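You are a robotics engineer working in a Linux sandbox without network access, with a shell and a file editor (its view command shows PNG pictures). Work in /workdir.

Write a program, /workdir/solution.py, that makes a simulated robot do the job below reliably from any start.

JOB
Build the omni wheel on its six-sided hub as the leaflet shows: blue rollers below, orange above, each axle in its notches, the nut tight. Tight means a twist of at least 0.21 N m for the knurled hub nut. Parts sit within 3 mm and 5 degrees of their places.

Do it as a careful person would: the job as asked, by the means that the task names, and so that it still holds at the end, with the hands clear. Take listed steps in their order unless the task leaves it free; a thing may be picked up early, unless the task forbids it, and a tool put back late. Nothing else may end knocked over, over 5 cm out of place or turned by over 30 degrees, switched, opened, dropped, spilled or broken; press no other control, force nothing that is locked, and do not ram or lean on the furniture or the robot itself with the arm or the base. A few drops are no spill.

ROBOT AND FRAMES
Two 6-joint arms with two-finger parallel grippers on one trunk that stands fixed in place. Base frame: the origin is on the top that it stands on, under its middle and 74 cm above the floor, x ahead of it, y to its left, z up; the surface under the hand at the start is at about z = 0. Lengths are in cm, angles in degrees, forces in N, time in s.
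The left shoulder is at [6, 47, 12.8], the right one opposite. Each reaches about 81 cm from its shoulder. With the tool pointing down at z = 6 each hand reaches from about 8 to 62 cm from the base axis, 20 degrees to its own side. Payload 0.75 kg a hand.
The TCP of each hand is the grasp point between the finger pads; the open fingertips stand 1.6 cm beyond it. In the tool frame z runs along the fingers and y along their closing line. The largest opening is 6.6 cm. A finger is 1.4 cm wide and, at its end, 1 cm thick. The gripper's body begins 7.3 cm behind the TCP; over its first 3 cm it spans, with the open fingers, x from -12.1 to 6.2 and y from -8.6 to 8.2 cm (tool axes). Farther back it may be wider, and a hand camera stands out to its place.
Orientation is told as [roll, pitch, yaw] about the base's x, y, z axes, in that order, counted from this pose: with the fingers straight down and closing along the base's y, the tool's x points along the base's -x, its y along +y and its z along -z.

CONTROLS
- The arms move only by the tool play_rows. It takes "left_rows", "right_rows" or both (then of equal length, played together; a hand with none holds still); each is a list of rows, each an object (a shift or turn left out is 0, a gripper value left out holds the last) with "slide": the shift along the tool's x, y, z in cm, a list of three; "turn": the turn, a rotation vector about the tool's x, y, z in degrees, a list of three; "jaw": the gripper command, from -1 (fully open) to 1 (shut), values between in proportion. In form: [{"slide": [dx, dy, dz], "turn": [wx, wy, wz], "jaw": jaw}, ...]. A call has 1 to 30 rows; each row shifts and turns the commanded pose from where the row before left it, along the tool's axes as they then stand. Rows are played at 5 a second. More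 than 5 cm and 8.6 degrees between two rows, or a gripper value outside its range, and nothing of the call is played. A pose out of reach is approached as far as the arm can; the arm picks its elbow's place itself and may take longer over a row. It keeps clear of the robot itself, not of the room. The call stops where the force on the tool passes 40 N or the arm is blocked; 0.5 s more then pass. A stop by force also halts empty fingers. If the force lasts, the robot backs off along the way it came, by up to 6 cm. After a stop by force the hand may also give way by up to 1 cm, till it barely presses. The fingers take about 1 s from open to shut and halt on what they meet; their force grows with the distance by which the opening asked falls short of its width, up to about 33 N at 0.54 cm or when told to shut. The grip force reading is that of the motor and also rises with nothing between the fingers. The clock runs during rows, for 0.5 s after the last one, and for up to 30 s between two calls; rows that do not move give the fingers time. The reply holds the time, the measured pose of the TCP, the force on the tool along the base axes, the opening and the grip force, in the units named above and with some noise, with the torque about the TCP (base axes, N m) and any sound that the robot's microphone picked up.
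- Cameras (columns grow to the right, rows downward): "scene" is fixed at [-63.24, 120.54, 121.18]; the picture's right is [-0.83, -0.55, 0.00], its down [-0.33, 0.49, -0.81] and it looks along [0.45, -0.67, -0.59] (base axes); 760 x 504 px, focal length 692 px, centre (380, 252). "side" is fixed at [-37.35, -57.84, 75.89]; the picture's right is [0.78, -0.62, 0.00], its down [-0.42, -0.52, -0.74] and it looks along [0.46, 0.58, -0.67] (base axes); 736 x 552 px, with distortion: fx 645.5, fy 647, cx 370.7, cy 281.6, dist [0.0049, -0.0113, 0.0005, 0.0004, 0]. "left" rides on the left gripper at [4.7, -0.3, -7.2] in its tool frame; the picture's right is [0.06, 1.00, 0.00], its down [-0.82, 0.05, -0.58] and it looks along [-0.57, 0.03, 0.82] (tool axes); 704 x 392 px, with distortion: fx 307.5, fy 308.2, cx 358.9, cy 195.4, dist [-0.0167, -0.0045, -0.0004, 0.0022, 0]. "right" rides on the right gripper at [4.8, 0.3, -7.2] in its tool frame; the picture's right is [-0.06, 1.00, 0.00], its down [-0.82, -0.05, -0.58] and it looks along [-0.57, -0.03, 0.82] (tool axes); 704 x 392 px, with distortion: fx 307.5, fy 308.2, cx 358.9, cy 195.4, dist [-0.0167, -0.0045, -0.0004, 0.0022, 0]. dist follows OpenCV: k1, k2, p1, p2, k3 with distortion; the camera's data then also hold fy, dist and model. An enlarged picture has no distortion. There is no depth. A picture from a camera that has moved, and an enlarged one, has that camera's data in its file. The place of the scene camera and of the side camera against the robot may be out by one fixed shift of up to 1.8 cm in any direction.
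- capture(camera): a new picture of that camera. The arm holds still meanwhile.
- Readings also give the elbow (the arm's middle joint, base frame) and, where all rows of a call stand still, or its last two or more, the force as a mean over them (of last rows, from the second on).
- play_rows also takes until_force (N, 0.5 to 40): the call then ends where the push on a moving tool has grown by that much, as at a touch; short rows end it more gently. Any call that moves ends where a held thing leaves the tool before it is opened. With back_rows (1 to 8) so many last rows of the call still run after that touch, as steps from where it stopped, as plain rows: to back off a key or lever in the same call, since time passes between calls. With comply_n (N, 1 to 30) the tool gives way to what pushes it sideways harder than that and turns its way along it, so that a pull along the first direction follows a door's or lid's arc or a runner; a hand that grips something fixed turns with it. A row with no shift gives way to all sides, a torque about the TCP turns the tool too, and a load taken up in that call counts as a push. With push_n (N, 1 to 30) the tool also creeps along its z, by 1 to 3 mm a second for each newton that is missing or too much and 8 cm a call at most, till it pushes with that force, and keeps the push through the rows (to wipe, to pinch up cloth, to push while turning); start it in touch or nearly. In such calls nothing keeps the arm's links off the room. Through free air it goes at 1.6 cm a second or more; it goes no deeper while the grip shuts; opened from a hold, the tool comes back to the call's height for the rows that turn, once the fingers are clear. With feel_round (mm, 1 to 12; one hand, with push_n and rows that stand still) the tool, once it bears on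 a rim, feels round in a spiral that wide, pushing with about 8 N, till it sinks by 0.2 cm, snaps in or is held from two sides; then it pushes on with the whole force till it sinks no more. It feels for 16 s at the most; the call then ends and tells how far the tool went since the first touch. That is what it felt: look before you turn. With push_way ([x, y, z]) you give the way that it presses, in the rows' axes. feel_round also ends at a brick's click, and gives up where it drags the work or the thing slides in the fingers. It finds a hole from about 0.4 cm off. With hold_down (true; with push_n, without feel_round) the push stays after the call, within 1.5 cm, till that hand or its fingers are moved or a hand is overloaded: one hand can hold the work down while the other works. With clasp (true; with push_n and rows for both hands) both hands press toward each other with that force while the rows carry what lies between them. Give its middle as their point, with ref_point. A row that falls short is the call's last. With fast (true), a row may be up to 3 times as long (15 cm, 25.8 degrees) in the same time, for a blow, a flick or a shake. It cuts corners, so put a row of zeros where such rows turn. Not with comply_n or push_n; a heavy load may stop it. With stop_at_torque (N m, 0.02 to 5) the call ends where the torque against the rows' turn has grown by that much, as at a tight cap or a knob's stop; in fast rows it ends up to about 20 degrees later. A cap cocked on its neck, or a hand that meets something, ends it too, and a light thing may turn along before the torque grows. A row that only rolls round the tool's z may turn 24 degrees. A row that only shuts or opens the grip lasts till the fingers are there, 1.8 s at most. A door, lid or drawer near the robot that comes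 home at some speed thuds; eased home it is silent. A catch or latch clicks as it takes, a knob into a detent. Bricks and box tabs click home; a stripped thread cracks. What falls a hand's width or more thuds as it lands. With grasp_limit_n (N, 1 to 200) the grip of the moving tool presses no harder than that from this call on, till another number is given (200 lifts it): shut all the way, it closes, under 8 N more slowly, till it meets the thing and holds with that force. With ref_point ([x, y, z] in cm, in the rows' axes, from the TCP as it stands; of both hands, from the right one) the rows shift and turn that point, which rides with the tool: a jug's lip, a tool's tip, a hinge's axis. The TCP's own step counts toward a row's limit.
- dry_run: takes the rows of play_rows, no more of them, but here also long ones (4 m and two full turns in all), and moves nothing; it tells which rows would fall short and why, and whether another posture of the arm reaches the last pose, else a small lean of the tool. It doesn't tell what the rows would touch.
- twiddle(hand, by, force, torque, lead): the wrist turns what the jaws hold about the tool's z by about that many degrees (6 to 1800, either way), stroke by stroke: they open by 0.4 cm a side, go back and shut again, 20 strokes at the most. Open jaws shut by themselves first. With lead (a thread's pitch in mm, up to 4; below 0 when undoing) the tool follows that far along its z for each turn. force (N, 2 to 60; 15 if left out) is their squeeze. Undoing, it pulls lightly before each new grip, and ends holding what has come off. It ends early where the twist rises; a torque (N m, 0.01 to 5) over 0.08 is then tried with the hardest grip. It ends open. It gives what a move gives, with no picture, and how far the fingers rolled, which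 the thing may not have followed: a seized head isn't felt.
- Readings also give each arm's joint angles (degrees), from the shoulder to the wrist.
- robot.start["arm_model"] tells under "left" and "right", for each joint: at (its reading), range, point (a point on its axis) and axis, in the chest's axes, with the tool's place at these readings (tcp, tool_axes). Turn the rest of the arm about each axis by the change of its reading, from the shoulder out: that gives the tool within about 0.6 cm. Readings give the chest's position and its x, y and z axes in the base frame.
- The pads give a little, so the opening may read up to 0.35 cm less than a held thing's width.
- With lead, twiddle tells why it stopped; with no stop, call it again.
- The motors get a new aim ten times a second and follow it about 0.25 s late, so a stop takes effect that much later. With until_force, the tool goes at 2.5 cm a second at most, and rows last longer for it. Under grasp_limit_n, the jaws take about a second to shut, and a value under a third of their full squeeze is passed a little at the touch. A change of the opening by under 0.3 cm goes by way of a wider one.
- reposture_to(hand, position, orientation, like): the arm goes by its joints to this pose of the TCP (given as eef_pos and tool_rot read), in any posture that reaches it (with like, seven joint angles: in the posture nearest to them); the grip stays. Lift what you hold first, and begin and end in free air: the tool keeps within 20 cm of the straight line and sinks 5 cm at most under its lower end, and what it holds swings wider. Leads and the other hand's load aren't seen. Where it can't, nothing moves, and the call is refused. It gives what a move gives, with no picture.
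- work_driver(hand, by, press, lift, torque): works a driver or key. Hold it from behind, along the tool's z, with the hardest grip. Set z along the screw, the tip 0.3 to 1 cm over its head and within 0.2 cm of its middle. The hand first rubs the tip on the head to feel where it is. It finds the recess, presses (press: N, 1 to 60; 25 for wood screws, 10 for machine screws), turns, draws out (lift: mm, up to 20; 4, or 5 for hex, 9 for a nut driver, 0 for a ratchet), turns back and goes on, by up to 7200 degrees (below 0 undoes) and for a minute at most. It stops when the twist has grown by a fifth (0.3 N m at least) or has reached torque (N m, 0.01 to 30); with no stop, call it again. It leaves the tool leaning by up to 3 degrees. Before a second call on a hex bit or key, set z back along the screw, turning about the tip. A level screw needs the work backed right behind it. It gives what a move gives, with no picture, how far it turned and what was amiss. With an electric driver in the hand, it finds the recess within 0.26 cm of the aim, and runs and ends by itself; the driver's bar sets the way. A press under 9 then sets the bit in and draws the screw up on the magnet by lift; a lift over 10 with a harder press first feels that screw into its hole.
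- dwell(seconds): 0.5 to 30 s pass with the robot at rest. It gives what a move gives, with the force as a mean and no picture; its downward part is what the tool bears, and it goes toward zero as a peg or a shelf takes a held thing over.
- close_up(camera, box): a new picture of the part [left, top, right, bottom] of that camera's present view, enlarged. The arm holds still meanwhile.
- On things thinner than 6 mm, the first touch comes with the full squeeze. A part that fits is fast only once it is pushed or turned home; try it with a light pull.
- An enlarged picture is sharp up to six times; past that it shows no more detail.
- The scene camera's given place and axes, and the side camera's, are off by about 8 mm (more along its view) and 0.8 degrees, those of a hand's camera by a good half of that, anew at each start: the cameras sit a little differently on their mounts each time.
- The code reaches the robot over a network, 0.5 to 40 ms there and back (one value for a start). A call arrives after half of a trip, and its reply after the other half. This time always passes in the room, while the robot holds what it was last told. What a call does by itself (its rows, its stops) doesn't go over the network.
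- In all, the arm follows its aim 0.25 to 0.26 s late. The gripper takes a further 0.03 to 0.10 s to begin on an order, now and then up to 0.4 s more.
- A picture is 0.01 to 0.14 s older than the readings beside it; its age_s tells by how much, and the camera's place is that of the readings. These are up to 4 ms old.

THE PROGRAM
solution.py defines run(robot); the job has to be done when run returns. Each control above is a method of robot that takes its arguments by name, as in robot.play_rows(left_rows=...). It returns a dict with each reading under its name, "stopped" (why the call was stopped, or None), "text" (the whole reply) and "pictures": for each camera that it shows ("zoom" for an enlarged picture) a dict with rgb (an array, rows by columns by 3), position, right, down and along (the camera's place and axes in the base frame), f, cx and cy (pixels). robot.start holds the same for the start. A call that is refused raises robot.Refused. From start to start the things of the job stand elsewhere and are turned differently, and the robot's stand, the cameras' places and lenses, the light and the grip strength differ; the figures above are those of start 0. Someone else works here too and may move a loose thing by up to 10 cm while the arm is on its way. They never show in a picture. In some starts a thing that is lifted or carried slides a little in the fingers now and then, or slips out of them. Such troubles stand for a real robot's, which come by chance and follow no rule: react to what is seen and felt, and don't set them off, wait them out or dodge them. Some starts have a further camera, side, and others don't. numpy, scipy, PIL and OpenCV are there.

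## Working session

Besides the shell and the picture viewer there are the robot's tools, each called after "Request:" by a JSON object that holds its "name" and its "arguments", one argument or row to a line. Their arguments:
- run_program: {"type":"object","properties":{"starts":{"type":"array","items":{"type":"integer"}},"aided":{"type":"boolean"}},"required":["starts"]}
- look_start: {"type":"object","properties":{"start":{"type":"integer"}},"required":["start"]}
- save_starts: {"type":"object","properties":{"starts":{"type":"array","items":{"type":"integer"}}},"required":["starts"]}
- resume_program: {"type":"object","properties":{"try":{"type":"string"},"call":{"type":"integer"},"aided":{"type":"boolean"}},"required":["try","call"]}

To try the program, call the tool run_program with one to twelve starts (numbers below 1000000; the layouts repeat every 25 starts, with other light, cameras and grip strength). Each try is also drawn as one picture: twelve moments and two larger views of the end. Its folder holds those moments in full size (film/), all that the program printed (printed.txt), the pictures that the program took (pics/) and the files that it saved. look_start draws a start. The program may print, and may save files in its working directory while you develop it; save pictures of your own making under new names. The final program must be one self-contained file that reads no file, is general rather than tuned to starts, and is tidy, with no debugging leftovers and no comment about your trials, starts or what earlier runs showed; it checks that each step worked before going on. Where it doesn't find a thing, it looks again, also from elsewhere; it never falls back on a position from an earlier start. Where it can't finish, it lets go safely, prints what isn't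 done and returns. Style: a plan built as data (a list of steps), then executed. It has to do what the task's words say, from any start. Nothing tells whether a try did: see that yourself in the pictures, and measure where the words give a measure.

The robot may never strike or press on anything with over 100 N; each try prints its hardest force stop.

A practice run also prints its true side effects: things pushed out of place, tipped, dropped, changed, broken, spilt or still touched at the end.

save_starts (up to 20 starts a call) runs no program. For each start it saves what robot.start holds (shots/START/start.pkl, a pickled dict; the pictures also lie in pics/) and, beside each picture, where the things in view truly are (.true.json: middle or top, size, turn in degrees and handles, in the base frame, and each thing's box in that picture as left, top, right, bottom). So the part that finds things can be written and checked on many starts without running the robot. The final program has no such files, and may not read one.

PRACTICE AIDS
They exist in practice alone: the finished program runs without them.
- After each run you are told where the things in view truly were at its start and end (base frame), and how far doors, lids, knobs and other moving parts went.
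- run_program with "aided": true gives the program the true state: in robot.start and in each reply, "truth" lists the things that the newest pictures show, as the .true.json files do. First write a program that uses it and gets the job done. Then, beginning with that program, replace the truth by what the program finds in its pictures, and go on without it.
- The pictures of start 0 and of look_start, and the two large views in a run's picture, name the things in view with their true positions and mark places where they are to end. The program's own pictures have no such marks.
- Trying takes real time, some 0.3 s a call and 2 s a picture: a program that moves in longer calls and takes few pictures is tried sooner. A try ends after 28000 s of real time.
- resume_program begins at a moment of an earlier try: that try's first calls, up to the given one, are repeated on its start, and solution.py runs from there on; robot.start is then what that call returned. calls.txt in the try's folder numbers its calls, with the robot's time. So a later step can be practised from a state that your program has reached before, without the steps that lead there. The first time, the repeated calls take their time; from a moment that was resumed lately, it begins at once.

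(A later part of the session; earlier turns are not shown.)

```bash
cd /workdir; cat src/c_fit.py src/d_arm.py
```

```text
# ---------------------------------------------------------------- pictures and edge fitting

def camera_pose(picture):
    axes = np.c_[picture['right'], picture['down'], picture['along']]
    return pose(picture['position'], Rotation.from_matrix(axes).as_matrix())


class View:
    """An undistorted picture with its lens."""

    def __init__(self, picture):
        self.rgb = picture['rgb']
        self.f = picture['f']
        self.centre = np.array([picture['cx'], picture['cy']]) - 0.5
        self.tone = cv2.GaussianBlur(self.rgb.astype(np.float32), (0, 0), 0.9)
        self.free = np.zeros(self.rgb.shape[:2], bool)
        self.free[4:-4, 4:-4] = True

    def tinted(self):
        """The same view with light and shade played down against colour."""
        other = copy.copy(self)
        other.tone = 1.5 * self.tone - 1.3 * self.tone.mean(2, keepdims=True)
        return other

    def without(self, bodies, margin=4):
        """The same view less what convex bodies (points in the camera's frame) cover."""
        covered = np.zeros(self.free.shape, np.uint8)
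        for points in bodies:
            outline = cv2.convexHull(np.clip(self.pixels(points), -20000, 20000).astype(np.int32))
            cv2.fillConvexPoly(covered, outline, 1)
        other = copy.copy(self)
        other.free = self.free & (cv2.dilate(covered, np.ones((2 * margin + 1,) * 2)) == 0)
        return other

    def pixels(self, points):
        return self.centre + self.f * points[..., :2] / np.maximum(points[..., 2:], 0.3)

    def rays(self, pixels):
        slopes = (np.asarray(pixels, float) - self.centre) / self.f
        return np.concatenate([slopes, np.ones_like(slopes[..., :1])], -1)

    def shows(self, pixels):
        height, width = self.free.shape
        u, v = np.clip(np.round(pixels), 0, [width - 1, height - 1]).astype(int).T
        return self.free[v, u]

    def sample(self, pixels, image=None):
        pixels = pixels.astype(np.float32)
        return cv2.remap(self.tone if image is None else image, pixels[..., 0], pixels[..., 1],
                         cv2.INTER_LINEAR, borderMode=cv2.BORDER_REPLICATE)


RAY_STEPS = np.cumsum(np.minimum(0.05 * 1.15 ** np.arange(40), 0.3))


def unhidden(points, at, others):
    """Which points of a frame at a pose in the camera are hidden by none of the (shape, pose) pairs."""
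    way, clear = unit(inverse(at)[:3, 3] - points), np.ones(len(points), bool)
    for steps in np.split(RAY_STEPS, [3, 12, 24]):
        for shape, shape_at in others:
            path = (points[clear, None] + steps[:, None] * way[clear, None]).reshape(-1, 3)
            clear[clear] = ~shape.holds(carry(inverse(shape_at) @ at, path)).reshape(-1, len(steps)).any(1)
    return clear


def visible_edges(view, shape, at, others=()):
    """The edge samples of a shape at a pose in the camera's frame that nothing hides."""
    eye = inverse(at)[:3, 3]
    rows = shape.edges(eye)
    end_on = np.abs(np.sum(unit(eye - rows[:, :3]) * rows[:, 3:6], 1)) > 0.97
    rows = rows[view.shows(view.pixels(carry(at, rows[:, :3]))) & ~end_on]
    return rows[unhidden(rows[:, :3] + 0.035 * rows[:, 6:], at, [(shape, at), *others])]


def edge_lines(view, rows, at):
    """Camera-frame points of edge samples, their pixels and the edges' normals in the picture."""
    points = carry(at, rows[:, :3])
    pixels = view.pixels(points)
    along = unit(view.pixels(points + 0.01 * rows[:, 3:6] @ at[:3, :3].T) - pixels)
    return points, pixels, np.c_[-along[:, 1], along[:, 0]]


def edge_candidates(view, pixels, normals, reach):
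    """Offsets and strengths of the four clearest edges across each sample."""
    offsets = np.arange(-np.ceil(reach) - 2, np.ceil(reach) + 3)
    across = pixels[:, None] + offsets[:, None] * normals[:, None]
    aside = 1.5 * np.c_[normals[:, 1], -normals[:, 0]][:, None]
    left, middle, right = (view.sample(across + k * aside) for k in (-1, 0, 1))
    profile = (left + middle + right) / 3
    slope = np.linalg.norm(profile[:, 2:] - profile[:, :-2], axis=2) / 2
    skew = np.linalg.norm(right - left, axis=2)[:, 2:-2] / 3
    before, peak, after = slope[:, :-2], slope[:, 1:-1], slope[:, 2:]
    found = (peak > before) & (peak >= after) & (skew < 0.5 * peak + 0.5)
    where = offsets[2:-2] + 0.5 * (before - after) / np.minimum(before - 2 * peak + after, -1e-6)
    faint = 1.6 + profile[:, 2:-2].mean(2) / 70
    strength = np.where(found, peak ** 2 / (peak ** 2 + faint ** 2), 0)
    best = np.argsort(-strength, 1)[:, :4]
    return np.take_along_axis(np.where(found, where, 0), best, 1), np.take_along_axis(strength, best, 1)


def pixel_rates(view, points, normals):
    """How far each edge moves along its normal in the picture for a shift of its point."""
    return view.f / points[:, 2:] * np.c_[normals, -np.sum(normals * points[:, :2], 1) / points[:, 2]]


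def edge_weights(offsets, strengths, width):
    likely = strengths * np.exp(-0.5 * (offsets / width) ** 2)
    total = likely.sum(1)
    return (likely * offsets).sum(1) / np.maximum(total, 1e-9), total / (total + 0.25)


class Fit:
    """A shape's pose in the camera's frame, how well the picture bears it out, and how surely."""

    def __init__(self, at, score, count, information):
        self.at, self.score, self.count, self.information = at, score, count, information


def fit_shape(view, shape, guess, prior, reach=0.3, others=(), anchor=None):
    """Pull a shape onto the edges of a picture, from up to reach (cm) off; prior holds it near anchor."""
    at, anchor = guess, guess if anchor is None else anchor
    scale = view.f / max(guess[2, 3], 3.0)
    width, information, weights = max(reach * scale / 2, 1.2), np.zeros((6, 6)), np.zeros(1)
    widths = np.r_[np.geomspace(width, 1.2, 2 + int(2 * np.log2(width / 1.2))), 1.2]
    for index, width in enumerate(widths):
        if index in (0, len(widths) // 2, len(widths) - 2):
            rows = visible_edges(view, shape, at, others)
        if len(rows) < 20:
            return Fit(guess, 0.0, 0, np.zeros((6, 6)))
        points, pixels, normals = edge_lines(view, rows, at)
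        offsets, strengths = edge_candidates(view, pixels, normals, 2.5 * width)
        rates = pixel_rates(view, points, normals)
        rates = np.hstack([rates, np.radians(np.cross(points - at[:3, 3], rates))])
        step, noise = np.zeros(6), len(rows) / 40 * max(width / 2, 0.6) ** 2
        for _ in range(4):
            misses, weights = edge_weights(offsets - (rates @ step)[:, None], strengths, width)
            information = (rates * weights[:, None]).T @ rates / noise
            pull = rates.T @ (weights * misses) / noise + prior @ (gap(anchor, at) - step)
            step += np.linalg.solve(information + prior, pull)
        at = nudged(at, step)
    return Fit(at, weights.mean() / 0.8, len(rows), information)


def spread_about(axes, shifts, turns):
    """Covariance of a pose with spreads (cm, degrees) along and about the given axes."""
    both = np.kron(np.eye(2), axes)
    return both @ np.diag(np.square(np.r_[shifts, turns], dtype=float)) @ both.T


def plan_view(view, camera, height, middle, half, per_cm):
    """The picture laid flat on a level plane: edge directions (doubled angle), and the plane's corner."""
    ticks = np.arange(-int(half * per_cm), int(half * per_cm) + 1) / per_cm
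    ground = np.stack(np.broadcast_arrays(middle[0] + ticks[None], middle[1] + ticks[:, None], height), -1)
    pixels = view.pixels(carry(inverse(camera), ground))
    distance = np.linalg.norm(camera[:3, 3] - [middle[0], middle[1], height])
    smooth = cv2.GaussianBlur(view.tone, (0, 0), max(0.3, 0.4 * view.f / distance / per_cm))
    image = view.sample(pixels, smooth)
    gx, gy = (cv2.Sobel(image, cv2.CV_32F, *order) / 8 for order in ((1, 0), (0, 1)))
    field = np.stack([(gx * gx - gy * gy).sum(2), (2 * gx * gy).sum(2)], -1)
    field /= np.linalg.norm(field, axis=2, keepdims=True) + 25
    field *= view.shows(pixels.reshape(-1, 2)).reshape(pixels.shape[:2])[..., None]
    return cv2.GaussianBlur(field, (0, 0), 0.8), ground[0, 0, :2]


def match_outline(view, camera, rows, height, middle, reach, yaws, per_cm=7.0):
    """Best places (score, x, y, yaw) for level edge samples within reach of a point."""
    radius = int(np.abs(rows[:, :2]).max() * 1.1 * per_cm) + 2
    field, corner = plan_view(view, camera, height, middle, reach + radius / per_cm, per_cm)
    scores = []
    for yaw in yaws:
        turned = moved_samples(flat(yaw=yaw), rows)
        u, v = (np.round(turned[:, :2] * per_cm).astype(int) + radius).T
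        doubled = 2 * np.arctan2(turned[:, 4], turned[:, 3]) + np.pi
        template = np.zeros((2 * radius + 1, 2 * radius + 1, 2), np.float32)
        np.add.at(template, (v, u), np.c_[np.cos(doubled), np.sin(doubled)] / len(rows))
        scores.append(cv2.matchTemplate(field, template, cv2.TM_CCORR))
    scores, found = np.array(scores), []
    for _ in range(3):
        k, v, u = np.unravel_index(scores.argmax(), scores.shape)
        found.append((scores[k, v, u], *(corner + (np.array([u, v]) + radius) / per_cm), yaws[k]))
        scores[:, max(0, v - 7):v + 8, max(0, u - 7):u + 8] = -1
    return found


# ---------------------------------------------------------------- arms

class Trouble(Exception):
    """Something did not go as planned; the step may be tried again."""


JOINTS = [0, 1, 3, 4, 5, 6]
FINGERS_DOWN = np.diag([-1.0, 1.0, -1.0])
FINGERTIPS = np.array([0.0, 0.0, 1.72])
FULL_OPENING = 6.6


def pointing_down(x, y, z, yaw, pitch=0.0):
    return pose((x, y, z), turn([0, 0, yaw]) @ FINGERS_DOWN @ turn([0, pitch, 0]))


class Chain:
    """An arm's kinematics as the robot tells them."""

    def __init__(self, start, side):
        model = start['arm_model'][side]
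        chest = pose(start['chest position'], np.array(start['chest axes']).T)
        self.rest = np.array(model['at'])[JOINTS]
        self.ranges = np.array(model['range'])[JOINTS]
        self.points = carry(chest, np.array(model['point'])[JOINTS])
        self.axes = unit(np.array(model['axis'])[JOINTS]) @ chest[:3, :3].T
        self.tool = chest @ pose(model['tcp'], Rotation.from_matrix(np.array(model['tool_axes']).T).as_matrix())

    def place(self, joints):
        """The tool's pose and its rates per degree of each joint."""
        at, points, axes = np.eye(4), [], []
        for point, axis, angle in zip(self.points, self.axes, joints - self.rest):
            points.append(carry(at, point))
            axes.append(at[:3, :3] @ axis)
            spin = turn(axis * angle)
            at = at @ pose(point - spin @ point, spin)
        at = at @ self.tool
        return at, np.hstack([np.radians(np.cross(axes, at[:3, 3] - points)), axes]).T

    def solve(self, target, near):
        joints = np.array(near, float)
        at, rates = self.place(joints)
        joints[5] += wrap(yaw_of(target) - yaw_of(at)) * np.sign(rates[5, 5])
        for _ in range(40):
            at, rates = self.place(joints)
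            miss = gap(target, at)
            if np.abs(miss).max() < 1e-4:
                joints[5] = wrap(joints[5])
                return joints
            step = np.linalg.lstsq(rates, miss, rcond=None)[0]
            joints += step * min(1, 12 / np.abs(step).max())
        raise Trouble('a pose is out of reach')


class Lag:
    """Learns how far each soft joint comes to rest behind its command, from its load and last direction."""

    def __init__(self):
        self.gains = np.array([[0, 1, 0.2, 0], [0, 1, 0.3, 0.38], [0, 1, 0.2, 0.2],
                               [0, 1, 0.08, 0], [0, 1, 0.08, 0], [0, 1, 0.2, 0]])
        self.spreads = np.tile(np.diag(np.square([0.15, 0.25, 0.1, 0.1])), (6, 1, 1))

    @staticmethod
    def causes(levers, directions):
        return np.c_[np.ones(6), levers, directions, directions * np.abs(levers)]

    def expect(self, levers, directions):
        return np.sum(self.gains * self.causes(levers, directions), 1)

    def learn(self, levers, directions, lags):
        for k in np.flatnonzero(np.abs(directions) == 1):
            causes = self.causes(levers, directions)[k]
            self.spreads[k] += np.diag(np.square([0.03, 0.02, 0.01, 0.01]))
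            shared = self.spreads[k] @ causes
            gain = shared / (causes @ shared + 0.13 ** 2)
            self.gains[k] += gain * np.clip(lags[k] - self.gains[k] @ causes, -0.6, 0.6)
            self.spreads[k] -= np.outer(gain, shared)


class Hand:
    """One arm. Its poses are those of the point between the fingertips, corrected for the arm's errors."""
    # joint offsets, sag of shoulder and elbow, fingertips and camera on the tool
    ERROR_SPREADS = np.r_[1, 1, 1, 1.5, 2.5, 2.5, 1, 1, 0.15, 0.1, 0.15, 0.5, 0.4, 0.5, 0.5, 0.5, 0.5]

    def __init__(self, robot, side, slot):
        self.robot, self.side, self.slot = robot, side, slot
        self.sign = 1 if side == 'left' else -1
        self.chain, self.lag = Chain(robot.start, side), Lag()
        self.errors = np.zeros(len(self.ERROR_SPREADS))
        self.read(robot.start)
        self.command, self.aligned, self.joints_at_look = self.reading, False, self.joints
        self.calibrated, self.width = False, 0.0
        self.mount = inverse(self.reading) @ camera_pose(robot.start['pictures'][side])

    def read(self, reply):
        angles = Rotation.from_euler('xyz', reply[self.side + '_tool_rot'], degrees=True)
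        self.reading = pose(reply[self.side + '_eef_pos'], angles.as_matrix() @ FINGERS_DOWN)
        self.joints = self.chain.solve(self.reading, np.array(reply[self.side + '_joint angles'])[JOINTS])
        self.opening, self.just_read = reply[self.side + '_gripper_width'], True
        return reply

    def bend(self, joints, errors):
        """What the joints' true angles have beyond their readings."""
        levers = self.chain.place(joints)[1][2]
        return errors[:6] + np.r_[0, errors[6:8] * (levers[1:3] + 0.6), 0, 0, 0]

    def true_pose(self, joints, errors):
        return self.chain.place(joints + self.bend(joints, errors))[0] @ pose(FINGERTIPS + errors[8:11])

    def true_mount(self, errors):
        return pose(-FINGERTIPS - errors[8:11]) @ nudged(self.mount, errors[11:])

    @property
    def at(self):
        return self.true_pose(self.joints, self.errors)

    @property
    def camera(self):
        return self.at @ self.true_mount(self.errors)

    @property
    def roll_axis(self):
        """Where the wrist's roll axis passes the fingertips, in their frame."""
        return -(FINGERTIPS + self.errors[8:11]) * [1, 1, 0]

    def joints_for(self, target, near):
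        bent = self.chain.solve(target @ pose(-FINGERTIPS - self.errors[8:11]), near)
        return bent - self.bend(bent - self.errors[:6], self.errors)

    def leg(self, start, end, turning, pace, angle_pace):
        """Commands along a straight line, with the yaw going round the way that the wrist can."""
        yaw = turning + wrap(yaw_of(end) - yaw_of(start) - turning)
        lean = turn_of(turn([0, 0, -yaw]) @ end[:3, :3] @ start[:3, :3].T)
        shift = end[:3, 3] - start[:3, 3]
        count = int(max(np.linalg.norm(shift) / pace, (abs(yaw) + np.linalg.norm(lean)) / angle_pace)) + 1
        return [pose(start[:3, 3] + s * shift, turn([0, 0, s * yaw]) @ turn(s * lean) @ start[:3, :3])
                for s in np.arange(1, count + 1) / count]

    def route(self, targets, paces, angle_pace=8.0, pause=False):
        """Commands through the targets, and the joints' directions on the last leg."""
        commands, joints = [self.command], self.joints
        for target, pace in zip(targets, paces):
            before, joints = joints, self.joints_for(target, joints)
            if np.any(joints < self.chain.ranges[:, 0] + 4) or np.any(joints > self.chain.ranges[:, 1] - 4):
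                raise Trouble('a joint would be at its end')
            rates = self.chain.place(joints)[1]
            directions = np.clip((joints - before) / 0.1, -1, 1)
            lags = self.lag.expect(rates[2], directions)
            if len(commands) == 1:
                present = self.chain.solve(self.command, before) - before
                short = np.abs(joints - before) < 0.8
                further = np.where(directions * (lags - present) > 0, np.abs(directions), 0)
                lags = np.where(short, present + further * (lags - present), lags)
            commands += self.leg(commands[-1], self.chain.place(joints + lags)[0],
                                 rates[5] @ (joints - before), pace, angle_pace)
            commands += commands[-1:] if pause else []
        return commands[1:], directions

    def rows(self, commands):
        """Rows that follow the commands, and the command that they leave."""
        rows, at = [], self.command
        for command in commands:
            step = inverse(at) @ command
            slide, spin = np.round(step[:3, 3], 2), np.round(turn_of(step[:3, :3]), 1)
            rows.append({'slide': slide.tolist(), 'turn': spin.tolist()})
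            at = at @ pose(slide, turn(spin))
        return rows, at

    def can_reach(self, targets):
        try:
            rows = self.rows(self.route(targets, [40.0] * len(targets), 50.0)[0])[0]
        except Trouble:
            return False
        return 'fall short' not in self.robot.dry_run(**{self.side + '_rows': rows})['text']

    def play(self, rows, **options):
        for first in range(0, len(rows), 30):
            reply = self.read(self.robot.play_rows(**{self.side + '_rows': rows[first:first + 30]}, **options))
            if reply['stopped']:
                self.command, self.aligned = self.reading, False
                raise Trouble('the arm was stopped: %s' % reply['stopped'])
        return reply

    def move(self, *targets, pace=4.0, last_pace=0.8, opening=None, free=True):
        """Go through the targets, pausing at each."""
        commands, directions = self.route(targets, [pace] * (len(targets) - 1) + [last_pace], pause=True)
        rows, self.command = self.rows(commands)
        if opening is not None:
            rows[0]['jaw'] = 1 - 2 * opening / FULL_OPENING
        self.play(rows)
        if free or np.linalg.norm((self.at - targets[-1])[:3, 3]) < 0.3:
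            lags = self.chain.solve(self.command, self.joints) - self.joints
            self.lag.learn(self.chain.place(self.joints)[1][2], directions, lags)

    def land(self, target, rise, sideways, height, tries=4):
        """Come down to a pose, again from above while the hand stops too far off it."""
        for attempt in range(tries):
            if attempt:
                self.move(raised(target, rise))
            self.move(target, free=False)
            miss = gap(self.at, target)
            if np.hypot(*miss[:2]) < sideways * (1 + 0.2 * attempt) and abs(miss[2]) < height:
                return True
        return False

    def sink(self, depth, pace=0.4):
        """Go on straight down, which leaves every joint dragging as it did."""
        rows, self.command = self.rows(self.leg(self.command, raised(self.command, -depth), 0, pace, 8))
        self.play(rows + [{}])

    def open_to(self, opening):
        self.play([{'jaw': 1 - 2 * opening / FULL_OPENING}, {}])

    def align_command(self):
        """Go by the joints to where the hand is, so that the commanded pose is known exactly."""
        levers = self.chain.place(self.joints)[1][2]
        self.command = self.chain.place(self.joints + self.lag.expect(levers, np.zeros(6)))[0]
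        angles = Rotation.from_matrix(self.command[:3, :3] @ FINGERS_DOWN).as_euler('xyz', degrees=True)
        self.read(self.robot.reposture_to(hand=self.side, position=self.command[:3, 3].tolist(),
                                          orientation=angles.tolist()))
        self.aligned = True
```

```bash
cd /workdir; cat src/e_world.py src/f_sight.py
```

```text
# ---------------------------------------------------------------- what is where

TRAY_FLOOR = 0.44
SHAPES = build_shapes()


class Kind:
    """A sort of part. Its frame lies in its underside, or in a roller's middle with x along the axle."""

    def __init__(self, name, shape, colour, radius, top, period, rest):
        self.name, self.shape, self.colour = name, SHAPES[shape], colour
        self.radius, self.top, self.period, self.rest = radius, top, period, rest
        self.small, self.rolls = radius < 2, shape == 'roller'
        if not self.small:
            rows = self.shape.edges(50 * UP)
            self.outline = rows[(np.abs(rows[:, 2] - top) < 0.05) & (np.hypot(*rows[:, :2].T) > 1.2)]

    def nearest_like(self, at, other):
        """Of the poses in which the part looks the same, the one nearest to another."""
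        if self.rolls:
            axle = at[:3, 0] * np.sign(at[:3, 0] @ other[:3, 0])
            across = unit(np.cross(other[:3, 2], axle))
            return pose(at[:3, 3], np.c_[axle, across, np.cross(axle, across)])
        yaw = yaw_of(inverse(at) @ other)
        return at @ flat(yaw=yaw - wrap(yaw, self.period))


HUB = Kind('hub', 'hub', 'grey', 2.9, G['SEAT'], 60, 0.0)
LOWER = Kind('lower carrier', 'lower carrier', 'black', 5.0, G['THICK'], 60, TRAY_FLOOR)
MIDDLE = Kind('middle carrier', 'middle carrier', 'white', 5.0, G['THICK'] + G['THIN'], 60, TRAY_FLOOR)
STAR = Kind('star cover', 'star cover', 'green', 5.0, G['THIN'], 60, TRAY_FLOOR)
BLUE = Kind('blue roller', 'roller', 'blue', 1.85, G['RR'], 180, TRAY_FLOOR + G['RR'])
ORANGE = Kind('orange roller', 'roller', 'orange', 1.85, G['RR'], 180, TRAY_FLOOR + G['RR'])
NUT = Kind('hub nut', 'nut', 'red', 1.62, G['NUTH'], 20, TRAY_FLOOR)
POCKET_YAW = {LOWER: 0, MIDDLE: 30, STAR: 30}


class Thing:
    """A part at its pose in the base frame or, while a hand holds it, in that hand's frame."""

    def __init__(self, kind, at, slot):
        self.kind, self.shape, self.at, self.slot, self.holder = kind, kind.shape, at, slot, None

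    @property
    def place(self):
        return self.at if self.holder is None else self.holder.at @ self.at

    def bounds(self, margin=0.0):
        """Base-frame points round the thing."""
        kind, angle = self.kind, np.radians(np.arange(0, 360, 30))
        ring = (kind.radius + margin) * np.c_[np.cos(angle), np.sin(angle), 0 * angle]
        heights = (0, G['TOP'] if kind is HUB else kind.top)
        return carry(self.place, np.vstack([ring + heights[0] * UP, ring * (0.3 if kind is HUB else 1) + heights[1] * UP]))


class Wheel(Thing):
    """The hub with what has been put on it; its kind is that of the uppermost plate."""

    def __init__(self, at, slot):
        super().__init__(HUB, at, slot)
        self.members = [(HUB, pose())]
        self.level, self.height = 0.0, G['SEAT']

    def add(self, kind, at):
        self.members.append((kind, at))
        if kind in POCKET_YAW:
            self.kind, self.level, self.height = kind, at[2, 3], at[2, 3] + kind.top
        self.shape = Group([(SHAPES['stud'], pose())] + [
            (SHAPES['seated roller'] if k.rolls else k.shape, at) for k, at in self.members[1:]
            if at[2, 3] > self.level - (1 if self.kind is STAR and k.rolls else 0.1)])

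    def free_notches(self):
        """Poses of the rollers that the uppermost carrier still lacks."""
        axle = flat(G['ORBIT'], 0, self.height - G['DEPTH'] + G['AX'], 90)
        seats = [flat(yaw=POCKET_YAW[self.kind] + 60 * k) @ axle for k in range(6)]
        return [seat for seat in seats if all(np.linalg.norm(seat[:3, 3] - at[:3, 3]) > 1 for _, at in self.members)]

    def bounds(self, margin=0.0):
        return super().bounds(margin) + self.level * UP


def has_colour(tone, colour, usual):
    """Which pixels have a colour; usual is the brightness of the surroundings."""
    r, g, b = np.moveaxis(tone, -1, 0)
    blueness, redness = (b - r) / (b + r + 30), (r - g) / (r + g + 30)
    plain = (np.abs(blueness) < 0.25) & (np.abs(redness) < 0.15)
    return {'blue': blueness > 0.33,
            'orange': (blueness < -0.45) & (redness > 0.12) & (g - b > 0.2 * (r - b)),
            'red': (redness > 0.33) & (g - b < 0.2 * (r - b)),
            'green': (redness < -0.2) & (g > b),
            'black': plain & (g < 0.55 * usual),
            'white': plain & (g > 0.8 * usual),
            'grey': plain}[colour]


class Belief:
    """A Kalman filter over both arms' errors and the poses of the wheel and of the part in work."""
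    WHEEL, PART, SIZE = slice(34, 40), slice(40, 46), 46

    def __init__(self, robot):
        self.hands = [Hand(robot, 'left', slice(0, 17)), Hand(robot, 'right', slice(17, 34))]
        self.things = {}
        self.covariance = np.diag(np.square(np.r_[Hand.ERROR_SPREADS, Hand.ERROR_SPREADS, np.ones(12)]))

    def adopt(self, thing, shifts, turns):
        """Start afresh with a thing, within spreads along and about its own axes."""
        self.things[thing.slot.start] = thing
        self.covariance[thing.slot] = self.covariance[:, thing.slot] = 0
        self.loosen(thing, shifts, turns)

    def loosen(self, thing, shifts, turns):
        self.covariance[thing.slot, thing.slot] += spread_about(thing.at[:3, :3], shifts, turns)

    def allow_for_travel(self, hand):
        travel = np.abs(hand.joints - hand.joints_at_look)
        joints = np.arange(6) + hand.slot.start
        self.covariance[joints, joints] += np.array([1, 1, 1, 2, 2, 4]) * 2e-4 * np.minimum(travel, 50)
        hand.joints_at_look = hand.joints

    def seen(self, hand, thing, change):
        errors = hand.errors + change[hand.slot]
        at = thing.at if thing.slot is None else nudged(thing.at, change[thing.slot])
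        if thing.holder is None:
            at = inverse(hand.true_pose(hand.joints, errors)) @ at
        return inverse(hand.true_mount(errors)) @ at

    def expect(self, hand, thing):
        """A thing's pose in the hand's camera, its rates to the state, and its covariance."""
        at, rates = self.seen(hand, thing, np.zeros(self.SIZE)), np.zeros((6, self.SIZE))
        for k in np.r_[hand.slot, thing.slot or hand.slot.start]:
            rates[:, k] = gap(self.seen(hand, thing, 1e-3 * np.eye(self.SIZE)[k]), at) / 1e-3
        noise = (0.025, 0.12) if thing.holder is None else (0.01, 0.1)
        return at, rates, rates @ self.covariance @ rates.T + np.diag(np.repeat(np.square(noise), 3))

    def correct(self, expected, fit):
        at, rates, spread = expected
        gain = self.covariance @ rates.T @ np.linalg.inv(spread)
        change = gain @ gap(fit.at, at)
        self.covariance -= gain @ (spread - np.linalg.inv(np.linalg.inv(spread) + fit.information)) @ gain.T
        self.covariance = (self.covariance + self.covariance.T) / 2
        for hand in self.hands:
            hand.errors += change[hand.slot]
        for thing in self.things.values():
            thing.at = nudged(thing.at, change[thing.slot])


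# ---------------------------------------------------------------- looking

REACHABLE = np.array([[-9.0, 36.0], [-46.0, 46.0]])
EASEL_LEAN = 0.4
SURE, ENOUGH = 0.74, 0.5
GRIPPER_CORNERS = np.array([[x, side * y, z] for side in (-1, 1) for x, y, z in [
    (-2.6, 8.7, -9.0), (2.6, 8.7, -9.0), (-12.2, 3.0, -9.0), (6.3, 1.3, -8.4), (0, 4.3, 0)]])


class Sight(Belief):
    """Finds the parts with the hands' cameras and keeps the filter up to date."""

    def __init__(self, robot):
        super().__init__(robot)
        self.robot, self.wheel, self.easel = robot, None, None

    def picture(self, hand, points=None, fingers=False):
        """A new picture, enlarged to just hold some base-frame points."""
        lens = self.robot.start['pictures'][hand.side]
        size = np.array(lens['rgb'].shape[1::-1])
        low, high = np.zeros(2), size
        if points is not None:
            seen = carry(inverse(hand.camera), points)
            pixels = lens['f'] * seen[:, :2] / np.maximum(seen[:, 2:], 2) + [lens['cx'], lens['cy']]
            low = np.clip(pixels.min(0), 0, size * 0.75)
            high = np.clip(pixels.max(0), low + size * 0.25, size)
        box = np.r_[low, high].astype(int).tolist()
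        if not hand.just_read:
            hand.read(self.robot.dwell(seconds=0.5))
        view, hand.just_read = View(self.robot.close_up(camera=hand.side, box=box)['pictures']['zoom']), False
        self.allow_for_travel(hand)
        if fingers:
            return view
        return view.without([carry(inverse(hand.true_mount(hand.errors)), body) for body in finger_bodies(hand.opening)])

    def measure_fingers(self, hand):
        """Learn how the camera sits against the fingers."""
        fingers = Thing(HUB, pose(), None)
        fingers.holder = hand
        view = self.picture(hand, carry(hand.at, [[1.6, -5.3, 0], [1.6, 5.3, 0], [-2, 0, -2]]), fingers=True)
        at, _, spread = expected = self.expect(hand, fingers)
        shifts = sorted(itertools.product((0, -0.55, 0.55, -1.1, 1.1), repeat=3), key=np.linalg.norm)
        for shift in shifts[:80]:
            guess = nudged(at, np.r_[shift, 0, 0, 0])
            fit = fit_shape(view, finger_edges(hand.opening), guess, np.linalg.inv(spread), 0.3, anchor=at)
            if fit.score > 0.93:
                self.correct(expected, fit)
                return True
        return False

    def colour_share(self, view, thing, at, others):
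        """How much of a thing's upper face has its colour, where it would lie at a pose in the camera's frame."""
        kind, angle = thing.kind, np.radians(np.arange(0, 360, 60))
        if kind.rolls:
            points = np.array([[x, y, 0] for x in (-0.6, 0, 0.6) for y in (-0.4, 0.4)])
        else:
            angle += np.radians(POCKET_YAW.get(kind, 0) + 30)
            height = kind.top + getattr(thing, 'level', 0)
            points = np.vstack([np.c_[r * np.cos(angle), r * np.sin(angle), 0 * angle + height]
                                for r in kind.radius * np.array([0.5, 0.65, 0.8, 0.92])])
        pixels = view.pixels(carry(at, points))
        pixels = pixels[view.shows(pixels) & unhidden(points, at, others)]
        if len(pixels) < 3 or (others and thing is self.wheel):
            return 1.0
        usual = np.median(view.tone[..., 1][view.free])
        return has_colour(view.sample(pixels[None]), kind.colour, usual).mean()

    def fit(self, view, thing, guess, spread, reach, anchor=None, others=()):
        """Fit a thing's shape; the score drops where the colour is wrong."""
        fit = fit_shape(view.tinted() if thing.kind.small else view, thing.shape, guess, np.linalg.inv(spread),
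                        reach, others, anchor)
        if fit.count:
            fit.score *= min(1.0, 0.4 + 1.5 * self.colour_share(view, thing, fit.at, others))
        return fit

    def blobs(self, hand, view, kind):
        """Places of small parts, by their colour."""
        mask = (has_colour(view.tone, kind.colour, 0) & view.free).astype(np.uint8)
        mask = cv2.morphologyEx(mask, cv2.MORPH_CLOSE, np.ones((3, 3)))
        for outline in cv2.findContours(mask, cv2.RETR_EXTERNAL, cv2.CHAIN_APPROX_SIMPLE)[0]:
            cv2.drawContours(mask, [outline], 0, 1, -1)
        depth, camera, found = cv2.distanceTransform(mask, cv2.DIST_L2, 5), hand.camera, []
        grid = np.dstack(np.indices(mask.shape)[::-1])
        while depth.max() > 4 and len(found) < 20:
            peak, size = np.array(np.unravel_index(depth.argmax(), depth.shape)[::-1]), depth.max()
            near = np.linalg.norm(grid - peak, axis=2) < 1.8 * size
            ray = camera[:3, :3] @ view.rays(grid[near & (mask > 0)].mean(0))
            depth[near] = 0
            middle = 0 if kind.rolls else kind.top / 2
            for rest in [kind.rest] + ([self.wheel.height + 0.1] if self.wheel else []):
                distance = (rest + middle - camera[2, 3]) / min(ray[2], -0.2)
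                place = camera[:3, 3] + distance * ray - middle * UP
                on_wheel = self.wheel and np.hypot(*(place - self.wheel.at[:3, 3])[:2]) < 5.5
                fitting = 0.5 < size * distance / view.f / (G['RR'] if kind.rolls else kind.radius) < 1.5
                if fitting and (rest == kind.rest or on_wheel):
                    found.append(pose(place, turn([0, 0, -90 * hand.sign])))
        return found

    def leads(self, hand, view, thing, middle, reach):
        """Poses within reach of a point at which a picture suggests that a thing lies."""
        kind, level = thing.kind, getattr(thing, 'level', None)
        if kind.small:
            found = [at for at in self.blobs(hand, view, kind) if not self.is_fitted(hand, kind, at)]
        else:
            rest = kind.rest if level is None else 0.0
            matches = match_outline(view, hand.camera, kind.outline, rest + kind.top + (level or 0), middle, reach,
                                    [0] if kind is HUB else np.arange(0, 60, 3))
            found = [flat(x, y, rest, yaw) for score, x, y, yaw in matches if score > 0.6 * matches[0][0]]
        return [at for at in found if np.hypot(*(at[:2, 3] - middle[:2])) < 1.5 * reach
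                and np.all((at[:2, 3] > REACHABLE[:, 0]) & (at[:2, 3] < REACHABLE[:, 1]))
                and self.easel_room(at[None, :3, 3] * [1, 1, 0]) > 0.5]

    def is_fitted(self, hand, kind, at):
        """Whether the line of sight to a place passes through such a part that is on the wheel already."""
        eye = hand.camera[:3, 3]
        places = [carry(self.wheel.at, seat[:3, 3]) for k, seat in self.wheel.members if k is kind] if self.wheel else []
        return any(np.linalg.norm(np.cross(place - eye, unit(at[:3, 3] - eye))) < 1.7 for place in places)

    def recognise(self, hand, view, thing, leads, others=()):
        """The best fit that grows from any of the leads, in the camera's frame."""
        kind, best = thing.kind, Fit(pose(), 0.0, 0, None)
        yaws = {180: [0, 18, -18, 36, -36, 54, -54, 72, -72, 90], 20: [0, 7, -7]}.get(kind.period, [0])
        for lead in leads:
            for yaw in ([0, 20, -20] if kind is HUB else yaws):
                guess = inverse(hand.camera) @ lead @ flat(yaw=yaw)
                fit = self.fit(view, thing, guess, spread_about(guess[:3, :3], [1, 1, 1], [3, 3, 10]), 0.4, None, others)
                best = max(best, fit, key=lambda f: f.score)
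                if best.score > SURE and kind is not HUB:
                    return best
        return best

    def track(self, hand, view, thing, others=(), search=0.0):
        """Update the filter from a picture of a thing; with search (cm) it may have moved that far."""
        at, _, spread = expected = self.expect(hand, thing)
        deviations = np.sqrt(np.diag(spread))
        reach = 2.5 * (deviations[:3].max() + np.radians(deviations[3:].max()) * thing.kind.radius)
        fit = self.fit(view, thing, at, spread, np.clip(reach, 0.12, 0.45), at, others)
        if search and (fit.score < SURE or reach > 0.45):
            leads = self.leads(hand, view, thing, thing.place[:3, 3], search)
            found = self.recognise(hand, view, thing, leads, others)
            if found.score > max(fit.score + 0.03, ENOUGH):
                guess = thing.kind.nearest_like(found.at, at)
                miss = gap(guess, at)
                if miss @ np.linalg.solve(spread + np.diag(np.repeat([0.05, 1.0], 3) ** 2), miss) > 30:
                    thing.at = nudged(thing.at, np.kron(np.eye(2), hand.camera[:3, :3]) @ miss * [1, 1, 0, 0, 0, 1])
                    self.loosen(thing, [1, 1, 0.2], [0.3, 0.3, 8])
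                    at, _, spread = expected = self.expect(hand, thing)
                fit = self.fit(view, thing, guess, spread, 0.15, at, others)
        if fit.score > ENOUGH:
            self.correct(expected, fit)
        return fit.score > ENOUGH

    def in_camera(self, hand, thing):
        return thing.shape, inverse(hand.camera) @ thing.place

    def measure_easel(self, hand, view):
        """Find the leaflet's lower edge: the line ahead at which the table's wood ends."""
        across, ahead = np.meshgrid(np.arange(-11, 11, 0.25), np.arange(18, 44, 0.2))
        warmth = (view.tone[..., 0] - view.tone[..., 2]) / (view.tone[..., 0] + view.tone[..., 2] + 30)
        best = 0.03
        for yaw in range(-25, 26, 2):
            points = np.dstack([ahead - across * np.tan(np.radians(yaw)), across, 0 * ahead])
            pixels = view.pixels(carry(inverse(hand.camera), points))
            shown = view.shows(pixels.reshape(-1, 2)).reshape(ahead.shape)
            values = view.sample(pixels, warmth)
            drops = (np.clip(values[:-3] - values[3:], -0.15, 0.15) * (shown[:-3] & shown[3:])).mean(1)
            if drops.max() > best:
                best, self.easel = drops.max(), flat(ahead[drops.argmax() + 1, 0], 0, 0, yaw)
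        return self.easel is not None

    def easel_room(self, points):
        """How far the nearest of some points stays in front of the leaflet."""
        if self.easel is None:
            return 99.0
        x, y, z = carry(inverse(self.easel), points).T
        return np.min(np.where(np.abs(y) < 33, EASEL_LEAN * z - x, 99.0))
```

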